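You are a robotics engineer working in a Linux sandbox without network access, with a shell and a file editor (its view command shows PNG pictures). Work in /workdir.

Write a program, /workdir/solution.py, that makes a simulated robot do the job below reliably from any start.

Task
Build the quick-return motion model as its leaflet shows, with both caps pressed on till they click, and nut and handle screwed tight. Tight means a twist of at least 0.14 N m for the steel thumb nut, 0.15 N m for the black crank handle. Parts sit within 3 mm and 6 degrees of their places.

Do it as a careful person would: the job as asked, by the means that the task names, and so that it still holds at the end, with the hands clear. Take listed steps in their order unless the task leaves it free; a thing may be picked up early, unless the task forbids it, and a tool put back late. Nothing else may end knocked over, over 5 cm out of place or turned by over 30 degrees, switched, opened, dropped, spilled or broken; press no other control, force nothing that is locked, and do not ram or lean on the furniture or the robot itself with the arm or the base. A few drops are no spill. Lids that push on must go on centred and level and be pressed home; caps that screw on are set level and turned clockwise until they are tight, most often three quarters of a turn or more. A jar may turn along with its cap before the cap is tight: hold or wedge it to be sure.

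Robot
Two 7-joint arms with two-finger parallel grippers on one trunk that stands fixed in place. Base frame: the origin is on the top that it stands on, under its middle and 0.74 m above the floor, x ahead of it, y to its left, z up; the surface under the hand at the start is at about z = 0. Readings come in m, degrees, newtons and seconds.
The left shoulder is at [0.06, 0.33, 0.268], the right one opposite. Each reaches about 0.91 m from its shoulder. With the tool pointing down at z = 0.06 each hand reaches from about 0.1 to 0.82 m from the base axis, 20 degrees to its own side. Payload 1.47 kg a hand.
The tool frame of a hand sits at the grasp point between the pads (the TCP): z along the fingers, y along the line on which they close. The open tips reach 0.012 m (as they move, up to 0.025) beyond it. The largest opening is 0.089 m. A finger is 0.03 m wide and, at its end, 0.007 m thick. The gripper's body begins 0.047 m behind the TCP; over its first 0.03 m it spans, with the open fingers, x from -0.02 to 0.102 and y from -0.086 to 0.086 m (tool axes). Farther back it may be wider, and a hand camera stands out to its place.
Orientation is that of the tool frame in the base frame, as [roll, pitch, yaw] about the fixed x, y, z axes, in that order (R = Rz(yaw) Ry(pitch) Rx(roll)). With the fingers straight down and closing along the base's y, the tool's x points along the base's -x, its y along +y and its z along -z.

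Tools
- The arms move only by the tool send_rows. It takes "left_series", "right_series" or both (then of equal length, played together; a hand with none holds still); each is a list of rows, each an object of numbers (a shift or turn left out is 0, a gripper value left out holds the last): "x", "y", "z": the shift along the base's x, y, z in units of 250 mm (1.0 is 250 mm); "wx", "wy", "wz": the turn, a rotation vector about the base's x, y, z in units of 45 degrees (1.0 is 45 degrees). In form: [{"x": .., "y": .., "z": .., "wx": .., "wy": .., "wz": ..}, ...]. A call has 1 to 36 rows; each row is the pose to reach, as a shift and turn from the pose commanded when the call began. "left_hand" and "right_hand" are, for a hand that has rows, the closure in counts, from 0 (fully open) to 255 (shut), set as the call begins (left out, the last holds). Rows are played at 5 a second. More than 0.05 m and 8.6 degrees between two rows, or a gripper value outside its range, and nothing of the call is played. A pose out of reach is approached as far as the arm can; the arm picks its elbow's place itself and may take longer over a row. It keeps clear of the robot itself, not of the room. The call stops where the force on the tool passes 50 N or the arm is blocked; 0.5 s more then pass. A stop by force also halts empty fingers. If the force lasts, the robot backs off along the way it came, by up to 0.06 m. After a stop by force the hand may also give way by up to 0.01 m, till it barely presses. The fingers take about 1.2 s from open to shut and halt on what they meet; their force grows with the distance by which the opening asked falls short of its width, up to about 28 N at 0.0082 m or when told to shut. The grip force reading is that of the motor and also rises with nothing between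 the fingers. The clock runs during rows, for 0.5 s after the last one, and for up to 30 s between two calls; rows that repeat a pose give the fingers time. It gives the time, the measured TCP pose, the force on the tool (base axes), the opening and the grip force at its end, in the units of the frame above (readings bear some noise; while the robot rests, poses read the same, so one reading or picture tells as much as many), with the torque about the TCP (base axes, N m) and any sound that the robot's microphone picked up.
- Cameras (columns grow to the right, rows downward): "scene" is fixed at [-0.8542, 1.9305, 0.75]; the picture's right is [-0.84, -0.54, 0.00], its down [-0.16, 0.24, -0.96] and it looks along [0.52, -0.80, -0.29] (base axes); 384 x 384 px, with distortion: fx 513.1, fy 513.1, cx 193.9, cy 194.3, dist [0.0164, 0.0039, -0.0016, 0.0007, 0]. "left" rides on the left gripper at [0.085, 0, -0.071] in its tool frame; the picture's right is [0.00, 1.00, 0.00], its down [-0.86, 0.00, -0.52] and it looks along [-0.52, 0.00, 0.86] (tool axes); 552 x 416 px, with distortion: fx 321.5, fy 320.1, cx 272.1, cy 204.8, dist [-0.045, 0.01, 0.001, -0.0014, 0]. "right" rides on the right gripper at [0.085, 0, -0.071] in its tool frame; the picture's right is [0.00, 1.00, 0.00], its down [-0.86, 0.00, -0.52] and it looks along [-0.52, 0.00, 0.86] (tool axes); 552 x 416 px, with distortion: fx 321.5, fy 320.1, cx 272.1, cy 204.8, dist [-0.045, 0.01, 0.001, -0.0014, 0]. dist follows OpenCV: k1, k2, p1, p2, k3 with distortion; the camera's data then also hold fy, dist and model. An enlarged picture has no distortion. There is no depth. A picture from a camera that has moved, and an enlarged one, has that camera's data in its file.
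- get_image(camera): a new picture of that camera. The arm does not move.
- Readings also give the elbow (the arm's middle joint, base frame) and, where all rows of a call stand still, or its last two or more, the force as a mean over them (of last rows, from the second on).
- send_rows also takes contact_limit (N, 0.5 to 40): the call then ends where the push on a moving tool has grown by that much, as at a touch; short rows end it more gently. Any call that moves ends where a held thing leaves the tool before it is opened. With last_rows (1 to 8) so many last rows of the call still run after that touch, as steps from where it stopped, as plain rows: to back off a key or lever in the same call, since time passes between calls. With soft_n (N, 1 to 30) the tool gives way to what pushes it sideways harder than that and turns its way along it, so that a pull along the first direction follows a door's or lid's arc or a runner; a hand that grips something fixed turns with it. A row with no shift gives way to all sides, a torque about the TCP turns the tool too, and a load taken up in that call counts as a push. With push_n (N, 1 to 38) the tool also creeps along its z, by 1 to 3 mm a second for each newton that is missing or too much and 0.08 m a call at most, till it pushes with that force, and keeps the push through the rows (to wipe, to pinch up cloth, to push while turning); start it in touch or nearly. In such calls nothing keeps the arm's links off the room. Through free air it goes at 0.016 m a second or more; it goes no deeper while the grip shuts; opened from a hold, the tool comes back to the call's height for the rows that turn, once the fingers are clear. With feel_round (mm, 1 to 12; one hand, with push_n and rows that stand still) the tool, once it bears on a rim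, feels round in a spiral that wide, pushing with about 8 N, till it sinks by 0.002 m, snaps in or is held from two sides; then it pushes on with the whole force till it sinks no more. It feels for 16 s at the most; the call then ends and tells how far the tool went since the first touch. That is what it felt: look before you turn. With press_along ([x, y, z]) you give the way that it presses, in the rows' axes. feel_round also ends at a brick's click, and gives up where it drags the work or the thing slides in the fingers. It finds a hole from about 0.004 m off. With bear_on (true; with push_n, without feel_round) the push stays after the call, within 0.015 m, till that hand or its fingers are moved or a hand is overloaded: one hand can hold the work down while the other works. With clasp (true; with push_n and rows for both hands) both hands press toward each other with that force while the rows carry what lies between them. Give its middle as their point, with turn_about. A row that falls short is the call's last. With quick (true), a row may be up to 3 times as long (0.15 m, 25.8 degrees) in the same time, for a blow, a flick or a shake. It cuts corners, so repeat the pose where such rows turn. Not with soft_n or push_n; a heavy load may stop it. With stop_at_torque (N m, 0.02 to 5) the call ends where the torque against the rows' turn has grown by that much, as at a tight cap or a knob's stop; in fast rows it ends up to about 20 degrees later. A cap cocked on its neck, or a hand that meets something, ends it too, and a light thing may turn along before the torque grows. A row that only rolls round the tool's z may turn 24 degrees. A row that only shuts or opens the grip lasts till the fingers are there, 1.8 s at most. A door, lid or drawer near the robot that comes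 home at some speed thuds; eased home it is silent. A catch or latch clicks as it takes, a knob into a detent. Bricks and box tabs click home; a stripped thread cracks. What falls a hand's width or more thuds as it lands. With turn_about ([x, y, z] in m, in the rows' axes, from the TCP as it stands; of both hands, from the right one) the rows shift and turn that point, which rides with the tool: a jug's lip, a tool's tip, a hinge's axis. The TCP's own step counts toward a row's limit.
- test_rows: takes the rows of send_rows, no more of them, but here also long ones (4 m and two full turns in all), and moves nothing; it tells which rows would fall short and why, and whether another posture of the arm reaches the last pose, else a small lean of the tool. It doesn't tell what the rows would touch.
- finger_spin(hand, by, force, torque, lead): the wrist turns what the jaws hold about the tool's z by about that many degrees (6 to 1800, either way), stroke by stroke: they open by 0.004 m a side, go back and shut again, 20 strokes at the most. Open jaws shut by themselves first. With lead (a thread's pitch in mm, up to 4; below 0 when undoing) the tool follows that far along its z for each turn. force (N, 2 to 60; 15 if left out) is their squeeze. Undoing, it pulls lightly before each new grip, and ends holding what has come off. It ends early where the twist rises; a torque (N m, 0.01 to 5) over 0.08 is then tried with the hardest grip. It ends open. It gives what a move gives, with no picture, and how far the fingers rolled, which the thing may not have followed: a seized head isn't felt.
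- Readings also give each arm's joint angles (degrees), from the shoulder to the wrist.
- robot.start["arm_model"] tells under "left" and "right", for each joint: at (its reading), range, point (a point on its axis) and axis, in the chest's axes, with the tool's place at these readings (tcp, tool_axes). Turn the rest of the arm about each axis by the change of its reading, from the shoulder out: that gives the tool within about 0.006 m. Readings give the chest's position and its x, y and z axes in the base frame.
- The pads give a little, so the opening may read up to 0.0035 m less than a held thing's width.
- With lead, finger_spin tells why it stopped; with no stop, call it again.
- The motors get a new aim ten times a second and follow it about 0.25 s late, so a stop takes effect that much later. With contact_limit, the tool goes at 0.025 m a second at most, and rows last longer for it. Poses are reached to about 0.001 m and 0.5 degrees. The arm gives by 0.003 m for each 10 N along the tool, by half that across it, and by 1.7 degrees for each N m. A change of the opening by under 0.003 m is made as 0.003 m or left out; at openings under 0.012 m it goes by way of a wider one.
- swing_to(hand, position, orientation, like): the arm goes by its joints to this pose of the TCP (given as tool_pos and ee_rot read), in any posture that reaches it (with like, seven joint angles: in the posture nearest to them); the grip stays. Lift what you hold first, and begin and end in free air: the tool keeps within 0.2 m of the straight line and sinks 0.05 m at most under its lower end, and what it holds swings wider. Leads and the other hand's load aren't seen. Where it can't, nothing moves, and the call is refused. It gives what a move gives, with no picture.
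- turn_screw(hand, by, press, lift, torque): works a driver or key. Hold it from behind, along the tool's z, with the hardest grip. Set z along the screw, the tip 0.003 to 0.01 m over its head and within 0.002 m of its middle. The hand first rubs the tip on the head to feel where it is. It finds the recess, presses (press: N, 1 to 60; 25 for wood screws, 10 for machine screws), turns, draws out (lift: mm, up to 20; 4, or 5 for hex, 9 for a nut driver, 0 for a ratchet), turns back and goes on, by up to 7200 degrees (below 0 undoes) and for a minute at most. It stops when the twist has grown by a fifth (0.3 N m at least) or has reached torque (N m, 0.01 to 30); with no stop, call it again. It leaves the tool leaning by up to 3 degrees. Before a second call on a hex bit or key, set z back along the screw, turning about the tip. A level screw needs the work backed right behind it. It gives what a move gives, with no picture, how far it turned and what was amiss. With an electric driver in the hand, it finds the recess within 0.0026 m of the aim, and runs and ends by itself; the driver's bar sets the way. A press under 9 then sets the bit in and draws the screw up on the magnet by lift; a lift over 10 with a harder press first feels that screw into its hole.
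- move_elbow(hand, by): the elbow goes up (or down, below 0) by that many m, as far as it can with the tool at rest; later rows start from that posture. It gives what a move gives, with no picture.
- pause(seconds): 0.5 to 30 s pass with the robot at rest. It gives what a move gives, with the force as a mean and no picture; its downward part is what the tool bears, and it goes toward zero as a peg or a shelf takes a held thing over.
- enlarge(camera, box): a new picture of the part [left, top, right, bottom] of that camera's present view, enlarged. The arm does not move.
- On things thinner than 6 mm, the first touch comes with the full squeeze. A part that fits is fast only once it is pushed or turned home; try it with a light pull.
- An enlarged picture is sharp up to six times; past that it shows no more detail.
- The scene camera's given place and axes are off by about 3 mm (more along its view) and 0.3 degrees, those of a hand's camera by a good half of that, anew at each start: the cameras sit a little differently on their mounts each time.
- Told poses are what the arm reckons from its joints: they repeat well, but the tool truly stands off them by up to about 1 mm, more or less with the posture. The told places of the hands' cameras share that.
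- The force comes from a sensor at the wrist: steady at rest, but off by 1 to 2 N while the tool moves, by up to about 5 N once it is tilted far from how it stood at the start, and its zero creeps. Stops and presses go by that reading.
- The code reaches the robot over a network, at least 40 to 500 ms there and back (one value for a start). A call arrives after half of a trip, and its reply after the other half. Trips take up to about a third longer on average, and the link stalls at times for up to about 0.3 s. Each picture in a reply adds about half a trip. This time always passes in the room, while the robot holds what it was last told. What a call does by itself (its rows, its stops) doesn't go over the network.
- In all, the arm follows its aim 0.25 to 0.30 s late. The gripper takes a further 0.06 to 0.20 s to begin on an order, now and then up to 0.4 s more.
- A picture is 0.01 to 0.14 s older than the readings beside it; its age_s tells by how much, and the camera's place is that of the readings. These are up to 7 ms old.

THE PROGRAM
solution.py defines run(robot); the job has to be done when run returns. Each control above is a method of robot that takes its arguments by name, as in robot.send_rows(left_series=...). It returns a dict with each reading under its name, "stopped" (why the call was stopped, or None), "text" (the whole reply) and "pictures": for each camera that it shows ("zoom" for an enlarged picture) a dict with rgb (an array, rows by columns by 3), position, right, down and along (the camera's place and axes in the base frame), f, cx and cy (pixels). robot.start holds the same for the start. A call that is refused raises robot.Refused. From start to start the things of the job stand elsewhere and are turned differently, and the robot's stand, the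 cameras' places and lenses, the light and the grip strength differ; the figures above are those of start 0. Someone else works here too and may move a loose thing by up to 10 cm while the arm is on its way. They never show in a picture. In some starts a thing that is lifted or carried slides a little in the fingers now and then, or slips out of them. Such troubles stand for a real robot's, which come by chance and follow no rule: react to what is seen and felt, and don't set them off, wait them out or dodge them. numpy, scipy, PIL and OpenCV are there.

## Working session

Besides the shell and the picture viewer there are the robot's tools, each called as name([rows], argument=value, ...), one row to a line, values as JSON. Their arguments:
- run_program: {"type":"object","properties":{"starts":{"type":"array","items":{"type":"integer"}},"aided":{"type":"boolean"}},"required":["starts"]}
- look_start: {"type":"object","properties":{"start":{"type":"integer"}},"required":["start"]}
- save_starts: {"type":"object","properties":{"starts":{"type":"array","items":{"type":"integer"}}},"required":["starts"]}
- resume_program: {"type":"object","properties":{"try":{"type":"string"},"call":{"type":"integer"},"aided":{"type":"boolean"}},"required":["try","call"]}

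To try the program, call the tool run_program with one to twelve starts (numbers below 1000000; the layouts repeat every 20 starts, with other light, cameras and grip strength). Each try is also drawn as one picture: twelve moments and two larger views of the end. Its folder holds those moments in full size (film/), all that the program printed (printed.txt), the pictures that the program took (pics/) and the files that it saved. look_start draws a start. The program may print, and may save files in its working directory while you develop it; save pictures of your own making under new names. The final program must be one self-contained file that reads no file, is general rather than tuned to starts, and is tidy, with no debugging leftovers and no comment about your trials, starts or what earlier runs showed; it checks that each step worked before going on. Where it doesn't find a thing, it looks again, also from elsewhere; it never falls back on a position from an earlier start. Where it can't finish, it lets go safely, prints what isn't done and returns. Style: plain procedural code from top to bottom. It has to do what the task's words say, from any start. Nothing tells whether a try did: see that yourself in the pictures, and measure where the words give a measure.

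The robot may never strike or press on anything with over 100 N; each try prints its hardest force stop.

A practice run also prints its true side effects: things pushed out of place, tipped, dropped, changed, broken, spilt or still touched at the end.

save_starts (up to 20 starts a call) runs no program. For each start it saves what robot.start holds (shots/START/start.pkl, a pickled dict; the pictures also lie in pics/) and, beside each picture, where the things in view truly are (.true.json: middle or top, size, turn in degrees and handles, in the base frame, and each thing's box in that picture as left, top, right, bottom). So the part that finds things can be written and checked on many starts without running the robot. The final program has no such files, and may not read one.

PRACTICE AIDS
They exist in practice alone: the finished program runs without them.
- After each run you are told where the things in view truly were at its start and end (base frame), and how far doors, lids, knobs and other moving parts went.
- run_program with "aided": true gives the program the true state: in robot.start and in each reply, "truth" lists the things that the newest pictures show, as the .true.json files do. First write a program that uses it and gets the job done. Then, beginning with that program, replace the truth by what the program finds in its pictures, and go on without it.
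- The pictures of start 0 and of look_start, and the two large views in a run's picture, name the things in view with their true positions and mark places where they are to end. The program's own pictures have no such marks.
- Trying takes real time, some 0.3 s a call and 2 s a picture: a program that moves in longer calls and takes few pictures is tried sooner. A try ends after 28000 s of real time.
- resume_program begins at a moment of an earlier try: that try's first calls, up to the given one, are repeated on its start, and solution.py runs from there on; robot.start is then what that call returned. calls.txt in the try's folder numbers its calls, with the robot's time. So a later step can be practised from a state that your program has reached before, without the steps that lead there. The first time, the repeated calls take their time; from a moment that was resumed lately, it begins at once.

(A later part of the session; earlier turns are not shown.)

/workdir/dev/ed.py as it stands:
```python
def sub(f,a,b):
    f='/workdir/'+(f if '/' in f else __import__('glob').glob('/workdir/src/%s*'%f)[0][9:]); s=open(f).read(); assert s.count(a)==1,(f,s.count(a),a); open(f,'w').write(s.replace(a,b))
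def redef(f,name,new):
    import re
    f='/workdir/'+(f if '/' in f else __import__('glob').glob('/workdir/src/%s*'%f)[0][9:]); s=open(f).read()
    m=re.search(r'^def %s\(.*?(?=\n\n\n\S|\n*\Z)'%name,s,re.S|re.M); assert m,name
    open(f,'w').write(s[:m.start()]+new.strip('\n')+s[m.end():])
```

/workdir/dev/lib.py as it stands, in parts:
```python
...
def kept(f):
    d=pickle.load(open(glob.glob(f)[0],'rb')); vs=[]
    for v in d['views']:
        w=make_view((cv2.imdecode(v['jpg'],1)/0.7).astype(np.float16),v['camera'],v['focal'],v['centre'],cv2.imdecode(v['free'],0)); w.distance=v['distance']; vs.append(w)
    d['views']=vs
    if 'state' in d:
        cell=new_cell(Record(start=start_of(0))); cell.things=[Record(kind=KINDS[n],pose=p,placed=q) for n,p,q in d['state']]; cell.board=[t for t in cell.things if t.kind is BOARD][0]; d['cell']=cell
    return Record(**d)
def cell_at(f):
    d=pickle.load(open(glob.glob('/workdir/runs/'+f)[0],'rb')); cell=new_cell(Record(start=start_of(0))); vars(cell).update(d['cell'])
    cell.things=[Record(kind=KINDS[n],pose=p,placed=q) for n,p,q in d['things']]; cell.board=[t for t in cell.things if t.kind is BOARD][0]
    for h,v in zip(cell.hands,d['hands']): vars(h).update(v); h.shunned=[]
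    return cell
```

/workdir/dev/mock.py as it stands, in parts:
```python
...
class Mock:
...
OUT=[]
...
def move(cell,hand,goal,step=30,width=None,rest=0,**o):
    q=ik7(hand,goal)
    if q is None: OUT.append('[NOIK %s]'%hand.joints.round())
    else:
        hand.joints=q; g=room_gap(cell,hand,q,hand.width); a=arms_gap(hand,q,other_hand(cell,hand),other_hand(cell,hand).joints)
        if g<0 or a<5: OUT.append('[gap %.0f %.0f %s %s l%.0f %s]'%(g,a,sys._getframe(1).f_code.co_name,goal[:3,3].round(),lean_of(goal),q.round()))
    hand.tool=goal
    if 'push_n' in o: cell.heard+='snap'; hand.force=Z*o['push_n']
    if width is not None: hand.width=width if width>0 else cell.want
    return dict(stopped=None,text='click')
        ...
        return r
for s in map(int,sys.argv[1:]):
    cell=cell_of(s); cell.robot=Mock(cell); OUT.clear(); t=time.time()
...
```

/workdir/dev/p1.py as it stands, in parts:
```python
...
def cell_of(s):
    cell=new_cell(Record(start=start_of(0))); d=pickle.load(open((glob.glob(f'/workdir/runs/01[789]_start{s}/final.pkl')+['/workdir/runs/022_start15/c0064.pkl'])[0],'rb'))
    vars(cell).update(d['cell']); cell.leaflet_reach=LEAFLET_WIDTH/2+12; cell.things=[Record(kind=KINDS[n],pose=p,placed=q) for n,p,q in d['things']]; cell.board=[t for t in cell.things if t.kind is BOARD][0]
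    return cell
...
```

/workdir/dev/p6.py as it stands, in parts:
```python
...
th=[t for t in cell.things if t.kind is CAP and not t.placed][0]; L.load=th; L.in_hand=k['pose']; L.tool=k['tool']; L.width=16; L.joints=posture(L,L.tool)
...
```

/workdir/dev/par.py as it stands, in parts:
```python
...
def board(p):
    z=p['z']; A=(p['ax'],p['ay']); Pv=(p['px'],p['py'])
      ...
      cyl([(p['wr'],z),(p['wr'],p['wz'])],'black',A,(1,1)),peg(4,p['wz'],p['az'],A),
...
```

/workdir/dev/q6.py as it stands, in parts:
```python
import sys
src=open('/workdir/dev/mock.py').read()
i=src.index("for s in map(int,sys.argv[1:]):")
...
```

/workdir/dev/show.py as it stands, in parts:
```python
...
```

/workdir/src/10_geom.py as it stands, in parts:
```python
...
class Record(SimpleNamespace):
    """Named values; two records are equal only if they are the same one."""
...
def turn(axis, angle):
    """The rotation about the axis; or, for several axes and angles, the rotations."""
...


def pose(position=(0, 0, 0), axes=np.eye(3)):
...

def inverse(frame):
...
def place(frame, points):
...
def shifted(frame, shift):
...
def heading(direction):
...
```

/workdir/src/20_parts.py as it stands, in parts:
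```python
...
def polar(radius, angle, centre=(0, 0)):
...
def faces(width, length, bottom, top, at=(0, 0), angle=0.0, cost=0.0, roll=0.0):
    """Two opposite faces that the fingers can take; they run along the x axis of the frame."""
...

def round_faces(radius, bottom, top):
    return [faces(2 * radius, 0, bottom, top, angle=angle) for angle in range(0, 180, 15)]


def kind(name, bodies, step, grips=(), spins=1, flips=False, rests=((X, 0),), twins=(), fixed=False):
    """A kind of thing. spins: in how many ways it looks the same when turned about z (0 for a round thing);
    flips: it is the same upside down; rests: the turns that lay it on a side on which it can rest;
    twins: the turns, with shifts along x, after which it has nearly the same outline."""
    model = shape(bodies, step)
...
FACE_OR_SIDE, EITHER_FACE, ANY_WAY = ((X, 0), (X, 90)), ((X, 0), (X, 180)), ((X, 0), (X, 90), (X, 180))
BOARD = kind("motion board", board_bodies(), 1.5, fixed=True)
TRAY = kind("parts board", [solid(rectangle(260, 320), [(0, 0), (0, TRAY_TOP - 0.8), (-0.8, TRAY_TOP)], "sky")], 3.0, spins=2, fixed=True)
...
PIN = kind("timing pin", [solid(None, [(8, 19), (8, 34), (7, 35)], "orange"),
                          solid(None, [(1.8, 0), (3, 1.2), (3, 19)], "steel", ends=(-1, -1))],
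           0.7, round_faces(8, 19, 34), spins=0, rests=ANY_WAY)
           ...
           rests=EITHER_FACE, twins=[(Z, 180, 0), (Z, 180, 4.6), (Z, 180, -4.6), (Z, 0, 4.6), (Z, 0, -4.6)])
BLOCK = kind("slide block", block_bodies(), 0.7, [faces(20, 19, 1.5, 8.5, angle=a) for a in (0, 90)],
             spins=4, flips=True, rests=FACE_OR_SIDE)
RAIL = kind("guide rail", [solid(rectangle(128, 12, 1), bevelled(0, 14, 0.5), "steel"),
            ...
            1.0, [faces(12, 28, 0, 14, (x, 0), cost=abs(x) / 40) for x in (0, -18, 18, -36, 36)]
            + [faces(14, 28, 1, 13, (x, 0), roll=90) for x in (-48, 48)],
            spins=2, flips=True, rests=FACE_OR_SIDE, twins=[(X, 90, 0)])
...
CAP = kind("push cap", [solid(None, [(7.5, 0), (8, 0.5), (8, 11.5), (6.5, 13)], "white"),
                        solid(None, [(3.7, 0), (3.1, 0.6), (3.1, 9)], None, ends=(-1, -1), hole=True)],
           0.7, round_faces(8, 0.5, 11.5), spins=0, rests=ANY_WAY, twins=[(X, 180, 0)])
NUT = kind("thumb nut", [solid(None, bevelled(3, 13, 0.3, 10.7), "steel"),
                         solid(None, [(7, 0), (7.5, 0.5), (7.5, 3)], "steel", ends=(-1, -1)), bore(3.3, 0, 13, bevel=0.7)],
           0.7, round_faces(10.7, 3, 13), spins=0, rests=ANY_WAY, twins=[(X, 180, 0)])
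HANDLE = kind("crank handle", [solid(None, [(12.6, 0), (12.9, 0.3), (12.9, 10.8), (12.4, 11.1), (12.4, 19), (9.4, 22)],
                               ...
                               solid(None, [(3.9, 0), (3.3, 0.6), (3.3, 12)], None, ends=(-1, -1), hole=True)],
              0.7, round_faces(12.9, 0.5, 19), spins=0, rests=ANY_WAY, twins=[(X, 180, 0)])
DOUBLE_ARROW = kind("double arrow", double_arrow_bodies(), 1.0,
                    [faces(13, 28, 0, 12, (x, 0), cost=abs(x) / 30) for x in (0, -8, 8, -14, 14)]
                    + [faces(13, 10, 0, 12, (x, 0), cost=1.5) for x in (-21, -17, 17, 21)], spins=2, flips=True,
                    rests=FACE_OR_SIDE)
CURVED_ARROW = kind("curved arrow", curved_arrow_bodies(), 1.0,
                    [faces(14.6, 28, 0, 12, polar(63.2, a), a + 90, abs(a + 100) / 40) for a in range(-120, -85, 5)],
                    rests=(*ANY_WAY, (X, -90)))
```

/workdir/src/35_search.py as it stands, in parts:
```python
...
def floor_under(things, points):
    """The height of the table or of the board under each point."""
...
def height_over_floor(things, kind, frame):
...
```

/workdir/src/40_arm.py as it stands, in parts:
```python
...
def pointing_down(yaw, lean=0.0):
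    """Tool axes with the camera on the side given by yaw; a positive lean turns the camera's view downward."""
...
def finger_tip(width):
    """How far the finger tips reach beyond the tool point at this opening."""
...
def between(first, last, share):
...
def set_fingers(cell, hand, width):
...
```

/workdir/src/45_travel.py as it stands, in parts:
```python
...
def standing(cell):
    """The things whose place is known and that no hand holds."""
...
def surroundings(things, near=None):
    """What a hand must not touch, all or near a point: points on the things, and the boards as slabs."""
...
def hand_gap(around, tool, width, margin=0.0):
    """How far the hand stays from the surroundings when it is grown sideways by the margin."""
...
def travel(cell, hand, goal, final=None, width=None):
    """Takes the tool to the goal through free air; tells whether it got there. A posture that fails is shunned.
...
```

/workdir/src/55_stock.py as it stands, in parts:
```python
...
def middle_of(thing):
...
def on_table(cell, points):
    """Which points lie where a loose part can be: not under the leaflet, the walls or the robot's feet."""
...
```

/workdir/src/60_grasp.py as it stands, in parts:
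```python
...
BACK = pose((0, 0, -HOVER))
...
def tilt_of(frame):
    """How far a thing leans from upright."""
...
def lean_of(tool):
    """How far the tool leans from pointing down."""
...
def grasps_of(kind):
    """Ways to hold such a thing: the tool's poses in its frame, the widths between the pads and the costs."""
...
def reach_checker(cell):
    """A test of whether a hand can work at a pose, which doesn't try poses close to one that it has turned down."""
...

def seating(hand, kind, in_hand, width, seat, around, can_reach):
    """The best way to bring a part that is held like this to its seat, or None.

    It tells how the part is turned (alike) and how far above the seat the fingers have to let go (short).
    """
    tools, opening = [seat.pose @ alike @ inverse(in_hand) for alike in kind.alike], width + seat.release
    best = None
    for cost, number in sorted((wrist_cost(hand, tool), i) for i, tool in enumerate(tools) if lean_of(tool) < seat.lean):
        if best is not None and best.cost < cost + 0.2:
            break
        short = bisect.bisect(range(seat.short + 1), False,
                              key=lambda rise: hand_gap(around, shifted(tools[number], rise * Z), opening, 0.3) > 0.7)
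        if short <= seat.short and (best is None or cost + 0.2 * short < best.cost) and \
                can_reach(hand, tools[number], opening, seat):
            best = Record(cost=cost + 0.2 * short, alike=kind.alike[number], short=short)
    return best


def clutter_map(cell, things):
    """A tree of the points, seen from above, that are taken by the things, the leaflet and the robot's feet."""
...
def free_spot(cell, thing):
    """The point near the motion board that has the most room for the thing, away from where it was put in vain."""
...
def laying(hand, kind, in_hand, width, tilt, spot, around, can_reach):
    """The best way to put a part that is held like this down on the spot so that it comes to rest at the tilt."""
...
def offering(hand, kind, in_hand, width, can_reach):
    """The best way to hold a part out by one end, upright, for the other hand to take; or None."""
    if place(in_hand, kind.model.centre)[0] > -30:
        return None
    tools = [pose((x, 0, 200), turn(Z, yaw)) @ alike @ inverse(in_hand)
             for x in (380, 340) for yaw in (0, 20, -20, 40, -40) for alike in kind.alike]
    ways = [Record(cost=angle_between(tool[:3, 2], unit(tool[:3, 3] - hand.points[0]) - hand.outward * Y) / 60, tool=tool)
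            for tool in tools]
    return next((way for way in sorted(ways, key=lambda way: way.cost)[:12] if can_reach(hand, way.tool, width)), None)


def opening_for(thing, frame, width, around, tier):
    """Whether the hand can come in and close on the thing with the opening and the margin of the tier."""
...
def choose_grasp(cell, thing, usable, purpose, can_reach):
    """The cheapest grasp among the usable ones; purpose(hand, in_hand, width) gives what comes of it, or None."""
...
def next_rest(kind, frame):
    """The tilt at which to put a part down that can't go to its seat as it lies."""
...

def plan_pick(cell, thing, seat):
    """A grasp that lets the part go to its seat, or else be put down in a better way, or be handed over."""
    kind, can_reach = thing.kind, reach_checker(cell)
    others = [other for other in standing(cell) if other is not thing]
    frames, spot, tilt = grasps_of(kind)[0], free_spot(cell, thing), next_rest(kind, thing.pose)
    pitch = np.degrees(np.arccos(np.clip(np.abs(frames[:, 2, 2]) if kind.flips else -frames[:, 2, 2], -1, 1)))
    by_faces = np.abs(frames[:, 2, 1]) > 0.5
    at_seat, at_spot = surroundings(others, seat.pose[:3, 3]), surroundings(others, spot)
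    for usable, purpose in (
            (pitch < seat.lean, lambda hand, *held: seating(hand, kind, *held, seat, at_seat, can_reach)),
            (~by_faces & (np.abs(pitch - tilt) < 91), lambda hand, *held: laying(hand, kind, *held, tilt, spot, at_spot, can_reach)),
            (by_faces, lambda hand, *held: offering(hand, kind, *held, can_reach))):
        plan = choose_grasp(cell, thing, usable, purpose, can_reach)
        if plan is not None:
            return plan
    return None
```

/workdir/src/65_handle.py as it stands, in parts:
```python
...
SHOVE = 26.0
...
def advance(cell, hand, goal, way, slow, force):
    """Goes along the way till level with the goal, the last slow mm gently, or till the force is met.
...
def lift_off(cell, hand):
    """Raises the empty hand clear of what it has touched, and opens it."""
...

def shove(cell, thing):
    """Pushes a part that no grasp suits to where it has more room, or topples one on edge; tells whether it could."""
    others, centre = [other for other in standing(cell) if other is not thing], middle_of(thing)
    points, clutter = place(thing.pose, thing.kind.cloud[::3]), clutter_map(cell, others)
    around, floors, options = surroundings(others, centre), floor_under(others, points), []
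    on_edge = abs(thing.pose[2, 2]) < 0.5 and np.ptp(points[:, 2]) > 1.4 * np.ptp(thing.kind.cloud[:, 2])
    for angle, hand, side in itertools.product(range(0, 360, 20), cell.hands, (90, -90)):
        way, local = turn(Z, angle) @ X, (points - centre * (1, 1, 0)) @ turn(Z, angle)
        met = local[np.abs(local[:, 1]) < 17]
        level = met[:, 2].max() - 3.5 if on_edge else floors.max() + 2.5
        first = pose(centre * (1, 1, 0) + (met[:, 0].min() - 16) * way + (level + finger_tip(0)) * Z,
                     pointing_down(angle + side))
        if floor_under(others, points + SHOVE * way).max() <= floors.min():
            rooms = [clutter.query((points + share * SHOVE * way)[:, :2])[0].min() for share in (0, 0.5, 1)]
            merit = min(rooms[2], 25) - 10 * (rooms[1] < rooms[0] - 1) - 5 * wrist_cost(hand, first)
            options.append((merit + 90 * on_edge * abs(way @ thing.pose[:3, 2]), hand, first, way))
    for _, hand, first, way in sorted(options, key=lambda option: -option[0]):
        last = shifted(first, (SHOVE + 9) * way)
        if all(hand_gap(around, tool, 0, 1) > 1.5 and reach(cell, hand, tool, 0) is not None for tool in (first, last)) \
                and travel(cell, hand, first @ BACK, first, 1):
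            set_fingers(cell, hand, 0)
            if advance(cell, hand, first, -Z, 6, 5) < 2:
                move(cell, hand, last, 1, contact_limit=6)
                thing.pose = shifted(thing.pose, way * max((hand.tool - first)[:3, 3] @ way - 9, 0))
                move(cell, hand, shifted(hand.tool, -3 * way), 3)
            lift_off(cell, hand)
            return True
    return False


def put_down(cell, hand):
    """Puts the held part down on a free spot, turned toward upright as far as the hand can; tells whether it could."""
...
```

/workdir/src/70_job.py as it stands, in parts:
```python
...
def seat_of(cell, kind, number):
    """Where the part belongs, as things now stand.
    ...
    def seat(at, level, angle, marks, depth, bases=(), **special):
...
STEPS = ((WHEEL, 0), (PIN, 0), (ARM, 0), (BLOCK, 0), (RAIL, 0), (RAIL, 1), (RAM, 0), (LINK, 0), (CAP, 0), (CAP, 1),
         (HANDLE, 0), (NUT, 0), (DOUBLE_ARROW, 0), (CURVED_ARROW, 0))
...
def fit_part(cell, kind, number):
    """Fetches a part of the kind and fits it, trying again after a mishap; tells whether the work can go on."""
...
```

```bash
cd /workdir; cat > dev/q8.py <<'E'
exec(open('/workdir/dev/lib.py').read())
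cell=cell_at('038_start77/c0600.pkl'); k=CURVED_ARROW; th=[t for t in cell.things if t.kind is k][0]; seat=seat_of(cell,k,0)
B=inverse(cell.board.pose)
for t in cell.things:
    if t.placed: print(t.kind.name,place(B,middle_of(t)),'%.1f'%heading((B@t.pose)[:3,0]))
others=[o for o in standing(cell) if o is not th]; around=surroundings(others,seat.pose[:3,3]); F,W,C=grasps_of(k)
pitch=np.degrees(np.arccos(np.clip(-F[:,2,2],-1,1))); res=[]
for i in np.flatnonzero(pitch<32):
    T=seat.pose@F[i]; g=[hand_gap(around,shifted(T,r*Z),W[i]+4,0.3) for r in (0,2,4,6)]
    res.append((g[2],i,g))
res.sort(key=lambda r:-r[0])
for _,i,g in res[:12]:
    T=seat.pose@F[i]; print(np.round(g,2),round(pitch[i]),place(F[i],(0,0,finger_tip(W[i]))),round(heading(T[:3,0])),[reach_checker(cell)(h,T,W[i]+4,seat) for h in cell.hands],'%.2f'%C[i])
i=res[0][1]; T=shifted(seat.pose@F[i],4*Z)
for t in others:
    g=hand_gap(surroundings([t]),T,W[i]+4,0.3)
    if g<3: print(t.kind.name,g)
E
python3 dev/q8.py; sed -n 1,78p src/70_job.py
```

```text
crank wheel [-29.88  32.06  37.57] 90.4
slotted arm [-29.17  53.82  47.82] 12.6
ram [82.44  2.81 36.92] 89.9
double arrow [136.07 -35.73  22.02] 90.2
timing pin [-30.18  -1.14  25.54] -0.0
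slide block [-28.71  53.41  42.  ] 12.7
guide rail [ 64.27 -35.96  23.02] 89.9
guide rail [102.97 -36.08  23.  ] 90.3
link [77.47 39.66 48.47] 100.3
crank handle [-28.42  53.92  58.01] 0.0
push cap [70.87 76.24 58.5 ] -0.0
push cap [82.44  2.78 58.5 ] -0.0
thumb nut [-130.82   30.58   51.5 ] -0.0
[2.54 2.54 2.69 3.83] 0 [-31.6  -54.73   7.  ] -121 [True, False] 2.23
[2.54 2.54 2.69 3.83] 0 [-31.6  -54.73   7.  ] 59 [True, True] 2.23
[2.52 2.52 2.67 3.05] 0 [-26.71 -57.28   7.  ] -116 [True, True] 2.11
[2.52 2.52 2.67 3.05] 0 [-26.71 -57.28   7.  ] 64 [True, True] 2.11
[0.52 2.52 2.61 2.63] 15 [-23.85 -59.21   4.64] -121 [True, True] 2.85
[0.52 2.52 2.61 2.63] 15 [-23.85 -59.21   4.64] 59 [True, True] 2.85
[1.56 2.54 2.61 2.63] 15 [-27.19 -57.28   5.67] 59 [True, True] 2.56
[1.56 2.54 2.61 2.63] 15 [-27.19 -57.28   5.67] -121 [True, True] 2.56
[2.54 2.54 2.61 3.18] 15 [-31.38 -54.86   6.97] -121 [True, True] 2.21
[2.54 2.54 2.61 3.18] 15 [-31.38 -54.86   6.97] 59 [True, True] 2.21
[2.54 2.54 2.6  3.22] 15 [-31.82 -54.6    6.97] -121 [True, False] 2.21
[2.54 2.54 2.6  3.22] 15 [-31.82 -54.6    6.97] 59 [True, True] 2.21
crank wheel 2.687101802074494


# ---------------------------------------------------------------- the seats on the motion board

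def placed(cell, kind):
    return [thing for thing in cell.things if thing.placed and thing.kind is kind]


def seat_of(cell, kind, number):
    """Where the part belongs, as things now stand.

    marks: the points that decide the place; bases: the parts that carry them; depth: how far the part goes down
    from the first touch; lean: how far the tool may lean; short: how far the part may slide down by itself;
    proud: how high it stands till it is made fast; play: how far it may lie off along its own axes;
    sag, slant: how much lower and how far turned it may look while it is loose;
    entry, cant: the shift and turn with which it is first set on; hold_down: the force that steadies the slotted arm;
    release: how far the fingers open to let go.
    """
    def seat(at, level, angle, marks, depth, bases=(), **special):
        usual = dict(lean=32, short=2, proud=0, play=(0, 0, 0), sag=0, slant=5, entry=np.zeros(3), cant=np.eye(3),
                     hold_down=0, release=6)
        return Record(pose=cell.board.pose @ pose((*at, level), turn(Z, angle)), depth=depth, **usual | special,
                      marks=place(cell.board.pose, [(*spot, z) for spot, z in marks]),
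                      bases=[thing for base in bases for thing in placed(cell, base)])

    def spot_on(base, point):
        return place(inverse(cell.board.pose) @ placed(cell, base)[0].pose, point)[:2]

    on_board, fastener = cell.board.pose[:3, :2], dict(lean=8, short=0, play=(5, 5, 0), slant=10)
    if kind is WHEEL:
        return seat(AXLE, WHEEL_LEVEL, 90, [(AXLE, 33), (TIMING_HOLE, BOARD_TOP)], 16)
    if kind is PIN:
        hole = spot_on(WHEEL, (-33, 0, 8))
        return seat(TIMING_HOLE, 8, 0, [(hole, 27), (AXLE, 37)], 19, [WHEEL], lean=47, short=13,
                    entry=on_board @ (hole - TIMING_HOLE))
    if kind is RAIL:
        x = RAIL_TRACKS[number]
        return seat((x, RAIL_MIDDLE), BOARD_TOP, 90, [((x, RAIL_MIDDLE + y), 26) for y in (-48, 48)], 12)
    if kind is DOUBLE_ARROW:
        pegs = [(np.add(ARROW_PLACE, (0, y)), 23) for y in (-22, 22)]
        return seat(ARROW_PLACE, BOARD_TOP, 90, pegs, 9, lean=47, short=4)
    if kind is CURVED_ARROW:
        return seat(AXLE, BOARD_TOP, 0, [(polar(64, angle, AXLE), 23) for angle in (-125, -80)], 9, short=4, release=4)
    if kind is NUT:
        return seat(PIVOT, 45, 0, [(PIVOT, 53)], 10, proud=8, **fastener)
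    crank = spot_on(WHEEL, (CRANK, 0, 38))
    if kind is ARM:
        return seat(PIVOT, ARM_LEVEL, heading(crank - PIVOT), [(PIVOT, 53), (crank, 53)], 20, [WHEEL])
    if kind is HANDLE:
        return seat(crank, 47, 0, [(crank, 54)], 10, [WHEEL], proud=3, **fastener)
    tip = spot_on(ARM, (ARM_LENGTH, 0, 23))
    if kind is BLOCK:
        return seat(crank, ARM_LEVEL, heading(tip - PIVOT), [(crank, 53)], 20, [WHEEL, ARM], lean=17, short=5)
    ram = np.array([RAM_TRACK, 0]) if kind is RAM else spot_on(RAM, (0, 0, 44))
    linked = np.array([ram[0], tip[1] - np.sqrt(LINK_LENGTH ** 2 - (ram[0] - tip[0]) ** 2)])
    if kind is RAM:
        marks = [(tip, 57)] + [((x, linked[1]), 30) for x in RAIL_TRACKS]
        return seat(linked, BOARD_TOP, 90, marks, 14, [ARM], short=6, play=(10, 0, 0))
    if kind is LINK:
        return seat((tip + linked) / 2, LINK_LEVEL, heading(tip - linked), [(tip, 57), (ram, 57)], 17, [ARM, RAM],
                    entry=on_board @ (ram - linked), cant=turn(np.cross(on_board @ unit(tip - linked), Z), 4.5),
                    hold_down=15, sag=4, slant=9)
    if number == 0:
        return seat(tip, 52, 0, [(tip, 57)], 8, [ARM, LINK], proud=2, hold_down=34, **fastener)
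    return seat(ram, 52, 0, [(ram, 57)], 8, [RAM], proud=2, **fastener)


def nearest_place(seat, frame):
    """The seat's pose, slid toward the frame as far as its play allows."""
    return seat.pose @ pose(np.clip(place(inverse(seat.pose), frame[:3, 3]), np.negative(seat.play), seat.play))


def sits_on(seat, thing, distance):
    """Whether the part lies within the distance of its seat."""
    frame = nearest_place(seat, thing.pose)
    sag = np.clip(place(frame, thing.kind.model.centre)[2] - middle_of(thing)[2], 0, seat.sag)
    return same_pose(thing.kind, shifted(thing.pose, sag * Z), frame, distance, seat.slant)
```

```bash
cd /workdir; cat >> dev/q8.py <<'E'
print()
for i in np.flatnonzero(pitch<1):
    p=place(F[i],(0,0,finger_tip(W[i])))
    if abs(p[2]-2.5)<0.1 and abs(p[0]+21.6)<0.1:
        for dx in (0,0.8,-0.8):
            T=seat.pose@F[i]@pose((dx,0,0))
            print(dx,round(heading(T[:3,0])),[(t.kind.name[-5:],[round(hand_gap(surroundings([t]),shifted(T,r*Z),W[i]+4,0.3),1) for r in (0,2,4,6)]) for t in others if hand_gap(surroundings([t]),shifted(T,4*Z),W[i]+4,0.3)<2.5])
E
python3 dev/q8.py | tail -6; cat > dev/q9.py <<'E'
exec(open('/workdir/dev/lib.py').read())
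cell=cell_at('038_start78/c0460.pkl'); d=kept('/workdir/runs/038_start78/k0566_insp*'); k=CAP; th=[t for t in cell.things if t.kind is k and not t.placed][0]; th.pose=d.pose
print(th.pose, 'board',cell.board.pose[:3,3],heading(cell.board.pose[:3,0]),'local',place(inverse(cell.board.pose),middle_of(th)),BOARD.slab,[(place(inverse(t.pose),middle_of(th))) for t in cell.things if t.kind is TRAY])
others=[o for o in standing(cell) if o is not th]; around=surroundings(others,middle_of(th)); F,W,C=grasps_of(k); T=th.pose@F
for t in others:
    g=np.linalg.norm(place(t.pose,t.kind.cloud)-middle_of(th),axis=1).min()
    if g<60: print(t.kind.name,round(g))
num=np.flatnonzero((T[:,2,2]<-0.35)&(np.abs(T[:,2,1])<0.72)); ok=[i for i in num if opening_for(th,F[i],W[i],around,2)]
print(len(F),len(num),len(ok))
E
python3 dev/q9.py; python3 dev/show.py 038_start78 s0566_insp
```

```text
0 -111 [('g pin', [np.float64(1.1), np.float64(1.1), np.float64(1.1), np.float64(1.1)])]
0.8 -111 [('g pin', [np.float64(0.5), np.float64(0.5), np.float64(0.5), np.float64(0.5)])]
-0.8 -111 [('g pin', [np.float64(1.2), np.float64(1.2), np.float64(1.2), np.float64(1.2)])]
0 69 [('g pin', [np.float64(1.1), np.float64(1.1), np.float64(1.1), np.float64(1.1)])]
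0.8 69 [('g pin', [np.float64(1.2), np.float64(1.2), np.float64(1.2), np.float64(1.2)])]
-0.8 69 [('g pin', [np.float64(0.5), np.float64(0.5), np.float64(0.5), np.float64(0.5)])]
[[   0.62   -0.     -0.78  438.47]
 [  -0.78   -0.     -0.62 -190.32]
 [  -0.      1.     -0.      7.77]
 [   0.      0.      0.      1.  ]] board [323.91 -67.42  -0.26] 3.1890508309594576 local [ 102.27 -132.83    7.91] [[-158. -106.    0.]
 [ 158.  106.   16.]] [array([ 150.15, -133.38,    7.42]), array([-462.97, -121.85,    5.41])]
guide rail 47
guide rail 34
motion board 28
parts board 20
25920 5460 6Traceback (most recent call last):
  File "/workdir/dev/show.py", line 12, in <module>
    H=max(i.shape[0] for i in r); r=np.hstack([cv2.copyMakeBorder(i,0,H-i.shape[0],0,0,0) for i in r]); out.append(cv2.copyMakeBorder(r,0,0,0,W-r.shape[1],0))
ValueError: max() iterable argument is empty
```

View /workdir/v/a.png

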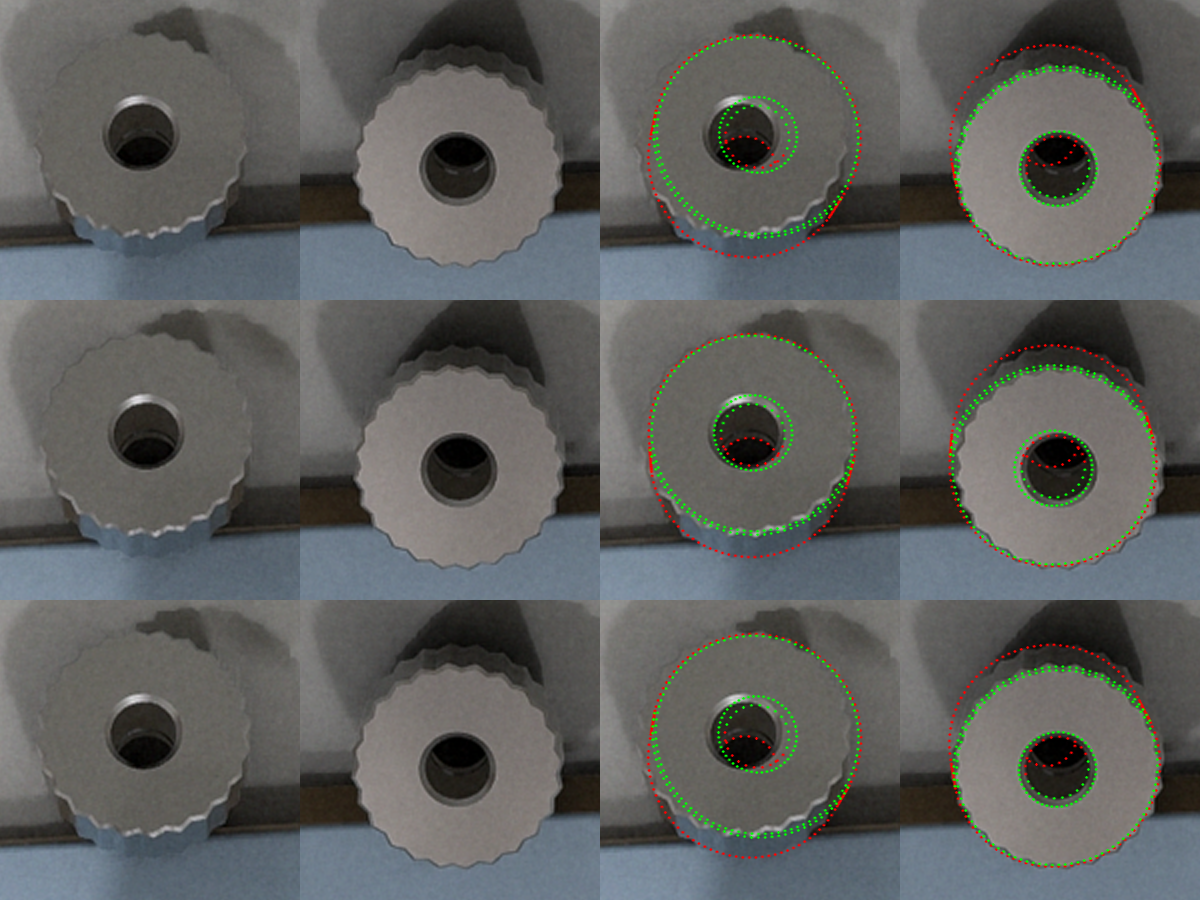

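```bash
cd /workdir; cat dev/show.py; python3 -c "
import cv2,glob
im=cv2.imread(glob.glob('/workdir/runs/038_start78/s0566*')[0]); cv2.imwrite('/workdir/v/a.png',im)"
```

```text
import sys,cv2,numpy as np,glob
# show.py run pattern... : stacks overlays
fs=[f for p in sys.argv[2:] for f in sorted(glob.glob(glob.glob('/workdir/runs/%s*'%sys.argv[1])[0]+'/'+p+'*') if '/' in p else sorted(glob.glob(glob.glob('/workdir/runs/%s'%sys.argv[1])[0]+'/s*'+p+'*.jpg')))]
ims=[cv2.imread(f) for f in fs]; rows=[[]]; W=1300
for f,i in zip(fs,ims):
    if i.shape[1]>W: i=cv2.resize(i,None,fx=W/i.shape[1],fy=W/i.shape[1],interpolation=cv2.INTER_AREA)
    cv2.putText(i,f.split('/')[-1][:22],(4,16),0,0.5,(255,0,255),1)
    if sum(j.shape[1] for j in rows[-1])+i.shape[1]>W: rows.append([])
    rows[-1].append(i)
out=[]
for r in rows:
    H=max(i.shape[0] for i in r); r=np.hstack([cv2.copyMakeBorder(i,0,H-i.shape[0],0,0,0) for i in r]); out.append(cv2.copyMakeBorder(r,0,0,0,W-r.shape[1],0))
cv2.imwrite('/workdir/v/a.png',np.vstack(out)); print(len(fs),np.vstack(out).shape)
```

View /workdir/v/a.png

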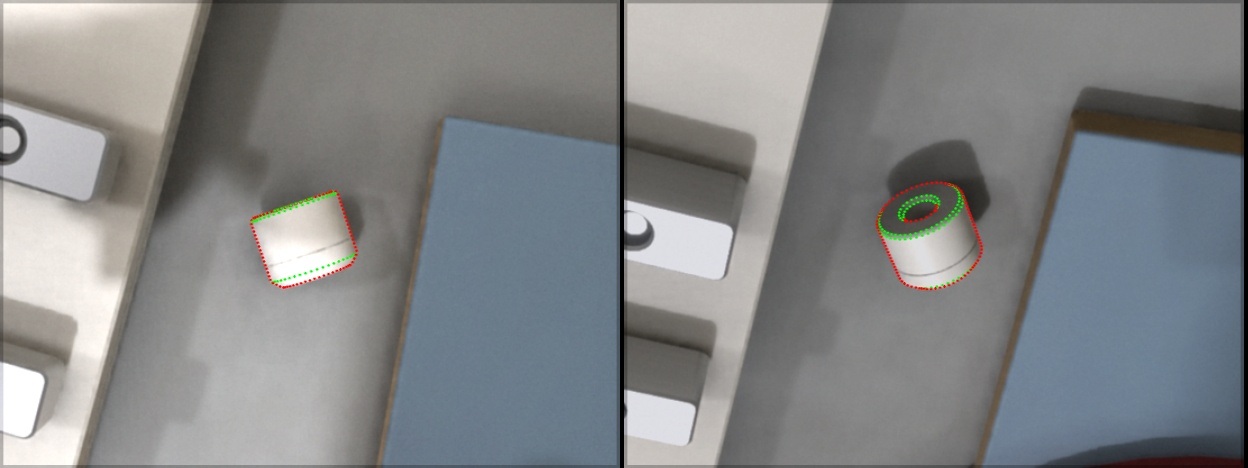

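```bash
cd /workdir; rm -rf /tmp/src_bak6; cp -r src /tmp/src_bak6; sed -n 1,58p src/20_parts.py | cut -c1-150; cat dev/mocklib.py | tail -5
```

```text
# ---------------------------------------------------------------- the kit

BOARD_TOP, TRAY_TOP = 16.0, 8.0
AXLE, PIVOT, TIMING_HOLE = np.array([-30.0, 32.0]), np.array([-130.0, 32.0]), np.array([-30.0, -1.0])
CRANK, ARM_LENGTH, LINK_LENGTH = 22.0, 205.0, 75.0
RAM_TRACK, RAIL_TRACKS, RAIL_MIDDLE, ARROW_PLACE = 84.0, (64.5, 103.5), -36.0, (136.0, -36.0)
WHEEL_LEVEL, ARM_LEVEL, LINK_LEVEL = 19.0, 37.0, 46.0


def stud(bottom, shoulder, top, at):
    return solid(None, [(4, bottom), (4, shoulder - 0.5), (3.5, shoulder), (3, shoulder + 0.01), (3, top - 1), (2, top)],
                 "steel", at, (1, 1))


def polar(radius, angle, centre=(0, 0)):
    return arc(centre, radius, angle, angle, 1)[0]


def board_bodies():
    rail_pegs = [(x, RAIL_MIDDLE + y) for x in RAIL_TRACKS for y in (-48, 48)]
    arrow_pegs = [np.add(ARROW_PLACE, (0, y)) for y in (-22, 22)] + [polar(64, a, AXLE) for a in (-125, -80)]
    return [solid(rectangle(316, 212, 4), [(0, 0), (0, BOARD_TOP - 0.6), (-0.6, BOARD_TOP)], "white"),
            solid(None, [(12, BOARD_TOP), (12, WHEEL_LEVEL)], "black", AXLE, (1, 1)), peg(4, WHEEL_LEVEL, 35, AXLE),
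            solid(None, [(13, BOARD_TOP), (13, ARM_LEVEL - 0.3), (12.7, ARM_LEVEL)], "black", PIVOT, (1, 1)),
            stud(ARM_LEVEL, 46, 56, PIVOT),
            solid(None, [(3.15, 6), (3.15, BOARD_TOP - 0.3), (3.45, BOARD_TOP)], None, TIMING_HOLE, (1, 1), True),
            *[peg(3, BOARD_TOP, 28, at) for at in rail_pegs], *[peg(2.5, BOARD_TOP, 25, at) for at in arrow_pegs]]


def wheel_bodies():
    return [solid(None, bevelled(0, 8, 0.4, 44), "blue"),
            solid(rectangle(46, 24, 12), [(0, 8), (0, 17.7), (-0.3, 18)], "blue", (CRANK / 2, 0), (1, 1)),
            stud(18, 28, 38, (CRANK, 0)), bore(4.25, 0, 18), bore(3.25, 0, 8, (-33, 0))]


def arm_bodies():
    half = np.vstack([arc((ARM_LENGTH, 0), 10, 0, 90, 7), arc((134, 9.5), 8, 3.6, 90, 6),
                      arc((66, 9.5), 8, 90, 176.4, 6), arc((0, 0), 10, 90, 180, 7)])
    return [solid(np.vstack([half, half[-2:0:-1] * (1, -1)]), bevelled(0, 8, 0.4), "yellow"),
            peg(3, 8, 23, (ARM_LENGTH, 0)), bore(4.25, 0, 8, bevel=0.4),
            solid(rectangle(68.4, 20.8), bevelled(0, 8, -0.4), None, (100.2, 0), hole=True)]


def block_bodies():
    lower = [(-1.1, 0), (-0.85, 0.25), (-0.85, 1.15), (-0.5, 1.16), (0, 1.65)]
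    return [solid(rectangle(20, 20), lower + [(grow, 10 - z) for grow, z in lower[::-1]], "brass"), bore(4.28, 0, 10)]


def double_arrow_bodies():
    half = np.array([(54, 0), (32, 14), (32, 6.5), (-32, 6.5), (-32, 14)])
    return [solid(np.vstack([half, -half]), bevelled(0, 12, 0.3), "red"), *[bore(2.8, 0, 12, (x, 0)) for x in (-22, 22)]]


def curved_arrow_bodies():
    outline = np.vstack([arc((0, 0), 70.5, -135, -68.7, 16), polar(78.2, -68.7), polar(66.3, -47.3), polar(49.8, -68.7),
                         arc((0, 0), 57.5, -68.7, -135, 16)])
    return [solid(outline, bevelled(0, 12, 0.3), "red"), *[bore(2.8, 0, 12, polar(64, a)) for a in (-125, -80)]]

        if r is None:
            for a in hand.load.kind.alike:
                t=seat.pose@a@inverse(hand.in_hand)
                if lean_of(t)<40: print(hand.name,t[:3,3],heading(t[:3,0]),lean_of(t),[[None if q is None else round(room_gap(cell,hand,q,hand.grip_width+6)) for q in [posture(hand,t@pose((0,0,-b)),tw) for tw in (0,35,-35,70,-70)]] for b in (0,45)],len(hand.shunned),hand_gap(surroundings(standing(cell)),t,hand.grip_width+6))
        return r
```

```bash
cd /workdir; cat > /tmp/e.py <<'E'
exec(open('/workdir/dev/ed.py').read())
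redef('60','seating','''def seating(hand, kind, in_hand, width, seat, around, can_reach):
    """The best way to bring a part that is held like this to its seat, or None; a tight fit of the hand costs more.

    It tells how the part is turned (alike) and how far above the seat the fingers have to let go (short).
    """
    def has_room(tool, rise, margin):
        return hand_gap(around, shifted(tool, rise * Z), width + seat.release, margin) > 0.7

    tools, best = [seat.pose @ alike @ inverse(in_hand) for alike in kind.alike], None
    for cost, number in sorted((wrist_cost(hand, tool), i) for i, tool in enumerate(tools) if lean_of(tool) < seat.lean):
        if best is not None and best.cost < cost + 0.2:
            break
        short = bisect.bisect(range(seat.short + 1), False, key=lambda rise: has_room(tools[number], rise, 0.3))
        if short <= seat.short:
            cost += 0.2 * short + (not has_room(tools[number], short + 2, 1.5))
            if (best is None or cost < best.cost) and can_reach(hand, tools[number], width + seat.release, seat):
                best = Record(cost=cost, alike=kind.alike[number], short=short)
    return best
''')
redef('60','plan_pick','''def plan_pick(cell, thing, seat):
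    """A grasp that lets the part go to its seat, or be put down in a better way, or be handed over, or be taken to
    where there is more room."""
    def laid_at(tilt):
        return lambda hand, *held: laying(hand, kind, *held, tilt, spot, at_spot, can_reach)

    kind, can_reach = thing.kind, reach_checker(cell)
    others = [other for other in standing(cell) if other is not thing]
    frames, spot, better = grasps_of(kind)[0], free_spot(cell, thing), next_rest(kind, thing.pose)
    pitch = np.degrees(np.arccos(np.clip(np.abs(frames[:, 2, 2]) if kind.flips else -frames[:, 2, 2], -1, 1)))
    by_faces = np.abs(frames[:, 2, 1]) > 0.5
    at_seat, at_spot = surroundings(others, seat.pose[:3, 3]), surroundings(others, spot)
    astray = np.linalg.norm([spot, *cell.spots] - middle_of(thing), axis=1).min() > 60
    for usable, purpose in ((pitch < seat.lean, lambda hand, *held: seating(hand, kind, *held, seat, at_seat, can_reach)),
                            (~by_faces & (np.abs(pitch - better) < 91), laid_at(better)),
                            (by_faces, lambda hand, *held: offering(hand, kind, *held, can_reach)),
                            (astray, laid_at(90 * round(tilt_of(thing.pose) / 90)))):
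        plan = choose_grasp(cell, thing, usable, purpose, can_reach)
        if plan is not None:
            return plan
    return None
''')
redef('65','shove','''def shove(cell, thing):
    """Pushes a part that no grasp suits to where it has more room, or topples one on edge; tells whether it could."""
    others, centre = [other for other in standing(cell) if other is not thing], middle_of(thing) * (1, 1, 0)
    points, clutter = place(thing.pose, thing.kind.cloud[::3]), clutter_map(cell, others)
    around, floor, options = surroundings(others, centre), floor_under(others, points).min(), []
    on_edge = abs(thing.pose[2, 2]) < 0.5 and np.ptp(points[:, 2]) > 1.4 * np.ptp(thing.kind.cloud[:, 2])
    for angle in range(0, 360, 15):
        way, local = turn(Z, angle) @ X, (points - centre) @ turn(Z, angle)
        rooms = [clutter.query((points + share * SHOVE * way)[:, :2])[0].min() for share in (0, 0.5, 1)]
        merit = min(rooms[2], 25) - 10 * (rooms[1] < rooms[0] - 1) + 90 * on_edge * abs(way @ thing.pose[:3, 2])
        for aside in (0, -9, 9) if floor_under(others, points + SHOVE * way).max() <= floor else ():
            met = local[np.abs(local[:, 1] - aside) < 17]
            levels = np.linspace(met[:, 2].min() + 2.5, met[:, 2].max() - 3.5, 3)
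            for (rise, level), hand, side in itertools.product(enumerate(levels[2 * on_edge:]), cell.hands, (90, -90)):
                first = pose(centre + turn(Z, angle) @ (met[:, 0].min() - 16, aside, level + finger_tip(0)),
                             pointing_down(angle + side))
                options.append((merit - abs(aside) / 3 - 2 * rise - 5 * wrist_cost(hand, first), hand, first, way))
    can_reach = reach_checker(cell)
    for _, hand, first, way in sorted(options, key=lambda option: -option[0]):
        last = shifted(first, (SHOVE + 9) * way)
        if all(hand_gap(around, tool, 0, 1) > 1.5 for tool in (first, between(first, last, 0.5), last)) \\
                and can_reach(hand, first, 0) and can_reach(hand, last, 0) and travel(cell, hand, first @ BACK, first, 1):
            set_fingers(cell, hand, 0)
            if advance(cell, hand, first, -Z, 6, 5) < 2:
                move(cell, hand, last, 1, contact_limit=6)
                thing.pose = shifted(thing.pose, way * max((hand.tool - first)[:3, 3] @ way - 9, 0))
                move(cell, hand, shifted(hand.tool, -3 * way), 3)
            lift_off(cell, hand)
            return True
    return False
''')
sub('20','''def round_faces(radius, bottom, top):
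    return [faces(2 * radius, 0, bottom, top, angle=angle) for angle in range(0, 180, 15)]
''','''def round_faces(radius, bottom, top):
    return [faces(2 * radius, 0, bottom, top, angle=angle) for angle in range(0, 180, 15)]


def top_and_bottom(height, length, breadth, at=(0, 0), angle=0.0):
    """The top and the bottom of a part as faces to take it by when it lies on its side."""
    return faces(height, length, (height - breadth) / 2, (height + breadth) / 2, at, angle, roll=90)
''')
sub('20','[faces(14, 28, 1, 13, (x, 0), roll=90) for x in (-48, 48)]','[top_and_bottom(14, 28, 12, (x, 0)) for x in (-48, 48)]')
sub('20','[faces(20, 19, 1.5, 8.5, angle=a) for a in (0, 90)],\n','[faces(20, 19, 1.5, 8.5, angle=a) for a in (0, 90)] + [top_and_bottom(10, 18, 18)],\n')
sub('20','0.7, round_faces(8, 0.5, 11.5), spins=0,','0.7, round_faces(8, 0.5, 11.5) + [top_and_bottom(13, 12, 12)], spins=0,')
sub('20','0.7, round_faces(10.7, 3, 13), spins=0,','0.7, round_faces(10.7, 3, 13) + [top_and_bottom(13, 13, 13)], spins=0,')
sub('20','0.7, round_faces(12.9, 0.5, 19), spins=0,','0.7, round_faces(12.9, 0.5, 19) + [top_and_bottom(22, 17, 17)], spins=0,')
sub('20','''for x in (-21, -17, 17, 21)], spins=2, flips=True,
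                    rests=FACE_OR_SIDE)''','''for x in (-21, -17, 17, 21)]
                    + [top_and_bottom(12, 28, 13, (x, 0)) for x in (0, -18, 18)], spins=2, flips=True, rests=FACE_OR_SIDE)''')
sub('20','''for a in range(-120, -85, 5)],
''','''for a in range(-120, -85, 5)]
                    + [top_and_bottom(12, 28, 12, polar(63.2, a), a + 90) for a in (-115, -100, -85)],
''')
E
python3 /tmp/e.py
cat > dev/drop.py <<'E'
# random drops in the kinematic mock: drop.py seed count [kind..]
import sys
src=open('/workdir/dev/mock.py').read(); exec(src[:src.index("for s in map(int,sys.argv[1:]):")])
import signal
class Late(Exception): pass
def late(*a): raise Late
signal.signal(signal.SIGALRM,late)
def scene(seed):
    rng=np.random.default_rng(seed); s=int(rng.integers(20)); cell=cell_of(s); cell.robot=Mock(cell); step=int(rng.integers(len(STEPS)))
    for k,n in STEPS[:step]:
        th=[t for t in cell.things if t.kind is k and not t.placed][0]; th.pose=seat_of(cell,k,n).pose; th.placed=True
    k,n=STEPS[step]; th=[t for t in cell.things if t.kind is k and not t.placed][0]; seat=seat_of(cell,k,n); others=[o for o in standing(cell) if o is not th]; ar=surroundings(others)
    a,b=middle_of(th),seat.pose[:3,3]
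    for _ in range(3000):
        p=a+(b-a)*rng.uniform(0,1)+rng.normal(0,45,3); rest=k.rests[rng.integers(len(k.rests))] if rng.uniform()<0.7 else k.rests[0]
        if k is PIN: rest=turn(X,90)
        R=turn(Z,rng.uniform(0,360))@rest; T=pose(p*(1,1,0)-R@k.model.centre,R); T=shifted(T,-Z*height_over_floor(others,k,T)); pts=place(T,k.cloud[::3]); fl=floor_under(others,pts)
        if on_table(cell,pts).all() and pts[:,0].min()>130 and np.ptp(fl)==0 and cKDTree(ar.points[ar.points[:,2]>fl[0]+0.5][:,:2]).query(pts[:,:2])[0].min()>1.5: th.pose=T; return s,cell,k,n,th
    return scene(seed+10**6)
if len(sys.argv)>2:
  seeds=range(int(sys.argv[1]),int(sys.argv[1])+int(sys.argv[2])) if sys.argv[1]!='x' else map(int,sys.argv[2:])
  for seed in seeds:
    s,cell,k,n,th=scene(seed); OUT.clear(); t=time.time(); at=middle_of(th).round(); tilt=tilt_of(th.pose); signal.alarm(120)
    try: r=fit_part(cell,k,n)
    except Late: r='LATE'
    signal.alarm(0); o=[]
    for x in OUT:
        if x not in o[-4:]: o.append(x)
    print(seed,'ok' if r is True else 'FAIL %s'%r,'L%d'%s,k.name,'t%.0f'%tilt,at,'%.0fs'%(time.time()-t),' '.join(o)[:150],flush=True)
E
(timeout 560 python3 dev/drop.py 0 200 > /tmp/d1 2>&1 &); timeout 560 python3 dev/drop.py 1000 200 > /tmp/d2 2>&1; cat /tmp/d1 /tmp/d2 | wc -l; grep -hv " ok " /tmp/d1 /tmp/d2 | cut -c1-200
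```

```text
48
4 FAIL LATE L14 curved arrow t90 [ 448. -101.   16.] 120s l2.3p90 [no hand_over] lay 90 r3.3p90
1000 FAIL False L4 link t0 [ 291. -367.   11.] 14s shove False [0. 0. 0.]
Traceback (most recent call last):
  File "/workdir/dev/drop.py", line 24, in <module>
    try: r=fit_part(cell,k,n)
           ~~~~~~~~^^^^^^^^^^
  File "/workdir/src/70_job.py", line 396, in fit_part
    if not next_move(cell, thing, number):
           ~~~~~~~~~^^^^^^^^^^^^^^^^^^^^^
  File "/workdir/src/70_job.py", line 368, in next_move
    return fetch(cell, thing, seat)
  File "/workdir/src/70_job.py", line 351, in fetch
    return shove(cell, thing)
  File "<string>", line 39, in <lambda>
  File "<string>", line 59, in _
  File "/workdir/src/65_handle.py", line 171, in shove
    set_fingers(cell, hand, 0)
    ~~~~~~~~~~~^^^^^^^^^^^^^^^
  File "/workdir/src/40_arm.py", line 227, in set_fingers
    return move(cell, hand, hand.tool, width=width)
  File "<string>", line 28, in move
AttributeError: 'Record' object has no attribute 'want'
```

```bash
cd /workdir; sed -i 's/cell.robot=Mock(cell); step=/cell.robot=Mock(cell); cell.want=0; step=/' dev/drop.py; sed -i 's/if width is not None: hand.width=width if width>0 else cell.want/if width is not None: hand.width=width if width>0 else getattr(cell,"want",0)*(sys._getframe(2).f_code.co_name=="grip")/' dev/mock.py; sed -i 's/kind.model.centre)\[0\] > -30:/kind.model.centre)[0] > -35:/' src/60_grasp.py; cat > dev/q9.py <<'E'
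import sys; seed=int(sys.argv[1]); sys.argv=sys.argv[:1]
exec(open('/workdir/dev/drop.py').read())
s,cell,k,n,th=scene(seed); others=[o for o in standing(cell) if o is not th]; around=surroundings(others,middle_of(th)); F,W,C=grasps_of(k); T=th.pose@F
print(middle_of(th),heading(th.pose[:3,0]),[(t.kind.name,round(g)) for t in others if (g:=cKDTree(place(t.pose,t.kind.cloud)).query(place(th.pose,k.cloud))[0].min())<30])
num=np.flatnonzero((T[:,2,2]<-0.35)&(np.abs(T[:,2,1])<0.72)); ok=[i for i in num if opening_for(th,F[i],W[i],around,2)]
print(len(F),len(num),len(ok),[sum(reach_checker(cell)(h,T[i],W[i]+7) for i in ok[::1+len(ok)//30]) for h in cell.hands])
im=np.full((900,1300,3),255,np.uint8)
for t in standing(cell):
    for p in place(t.pose,t.kind.cloud): cv2.circle(im,(int(650-(p[1]-middle_of(th)[1])*3),int(450-(p[0]-middle_of(th)[0])*3)),1,(0,0,255) if t is th else (int(p[2]*4),int(p[2]*4),0),-1)
cv2.imwrite('/workdir/v/a.png',im[150:750,250:1050])
E
python3 dev/q9.py 1000; grep " ok " /tmp/d1 /tmp/d2 | grep "shove\|\[[a-zA-Z]" | cut -c9-200 | head -20
```

```text
[ 291.08 -367.     11.  ] 49.122114712884894 [('wooden rest', 17), ('wooden rest', 29)]
11800 4250 0 [0, 0]
1016 ok L12 slide block t90 [396. 246.  26.] 16s l3.2+7p90 [no hand_over] lay 90 r5.0p60 20 l3.0
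```

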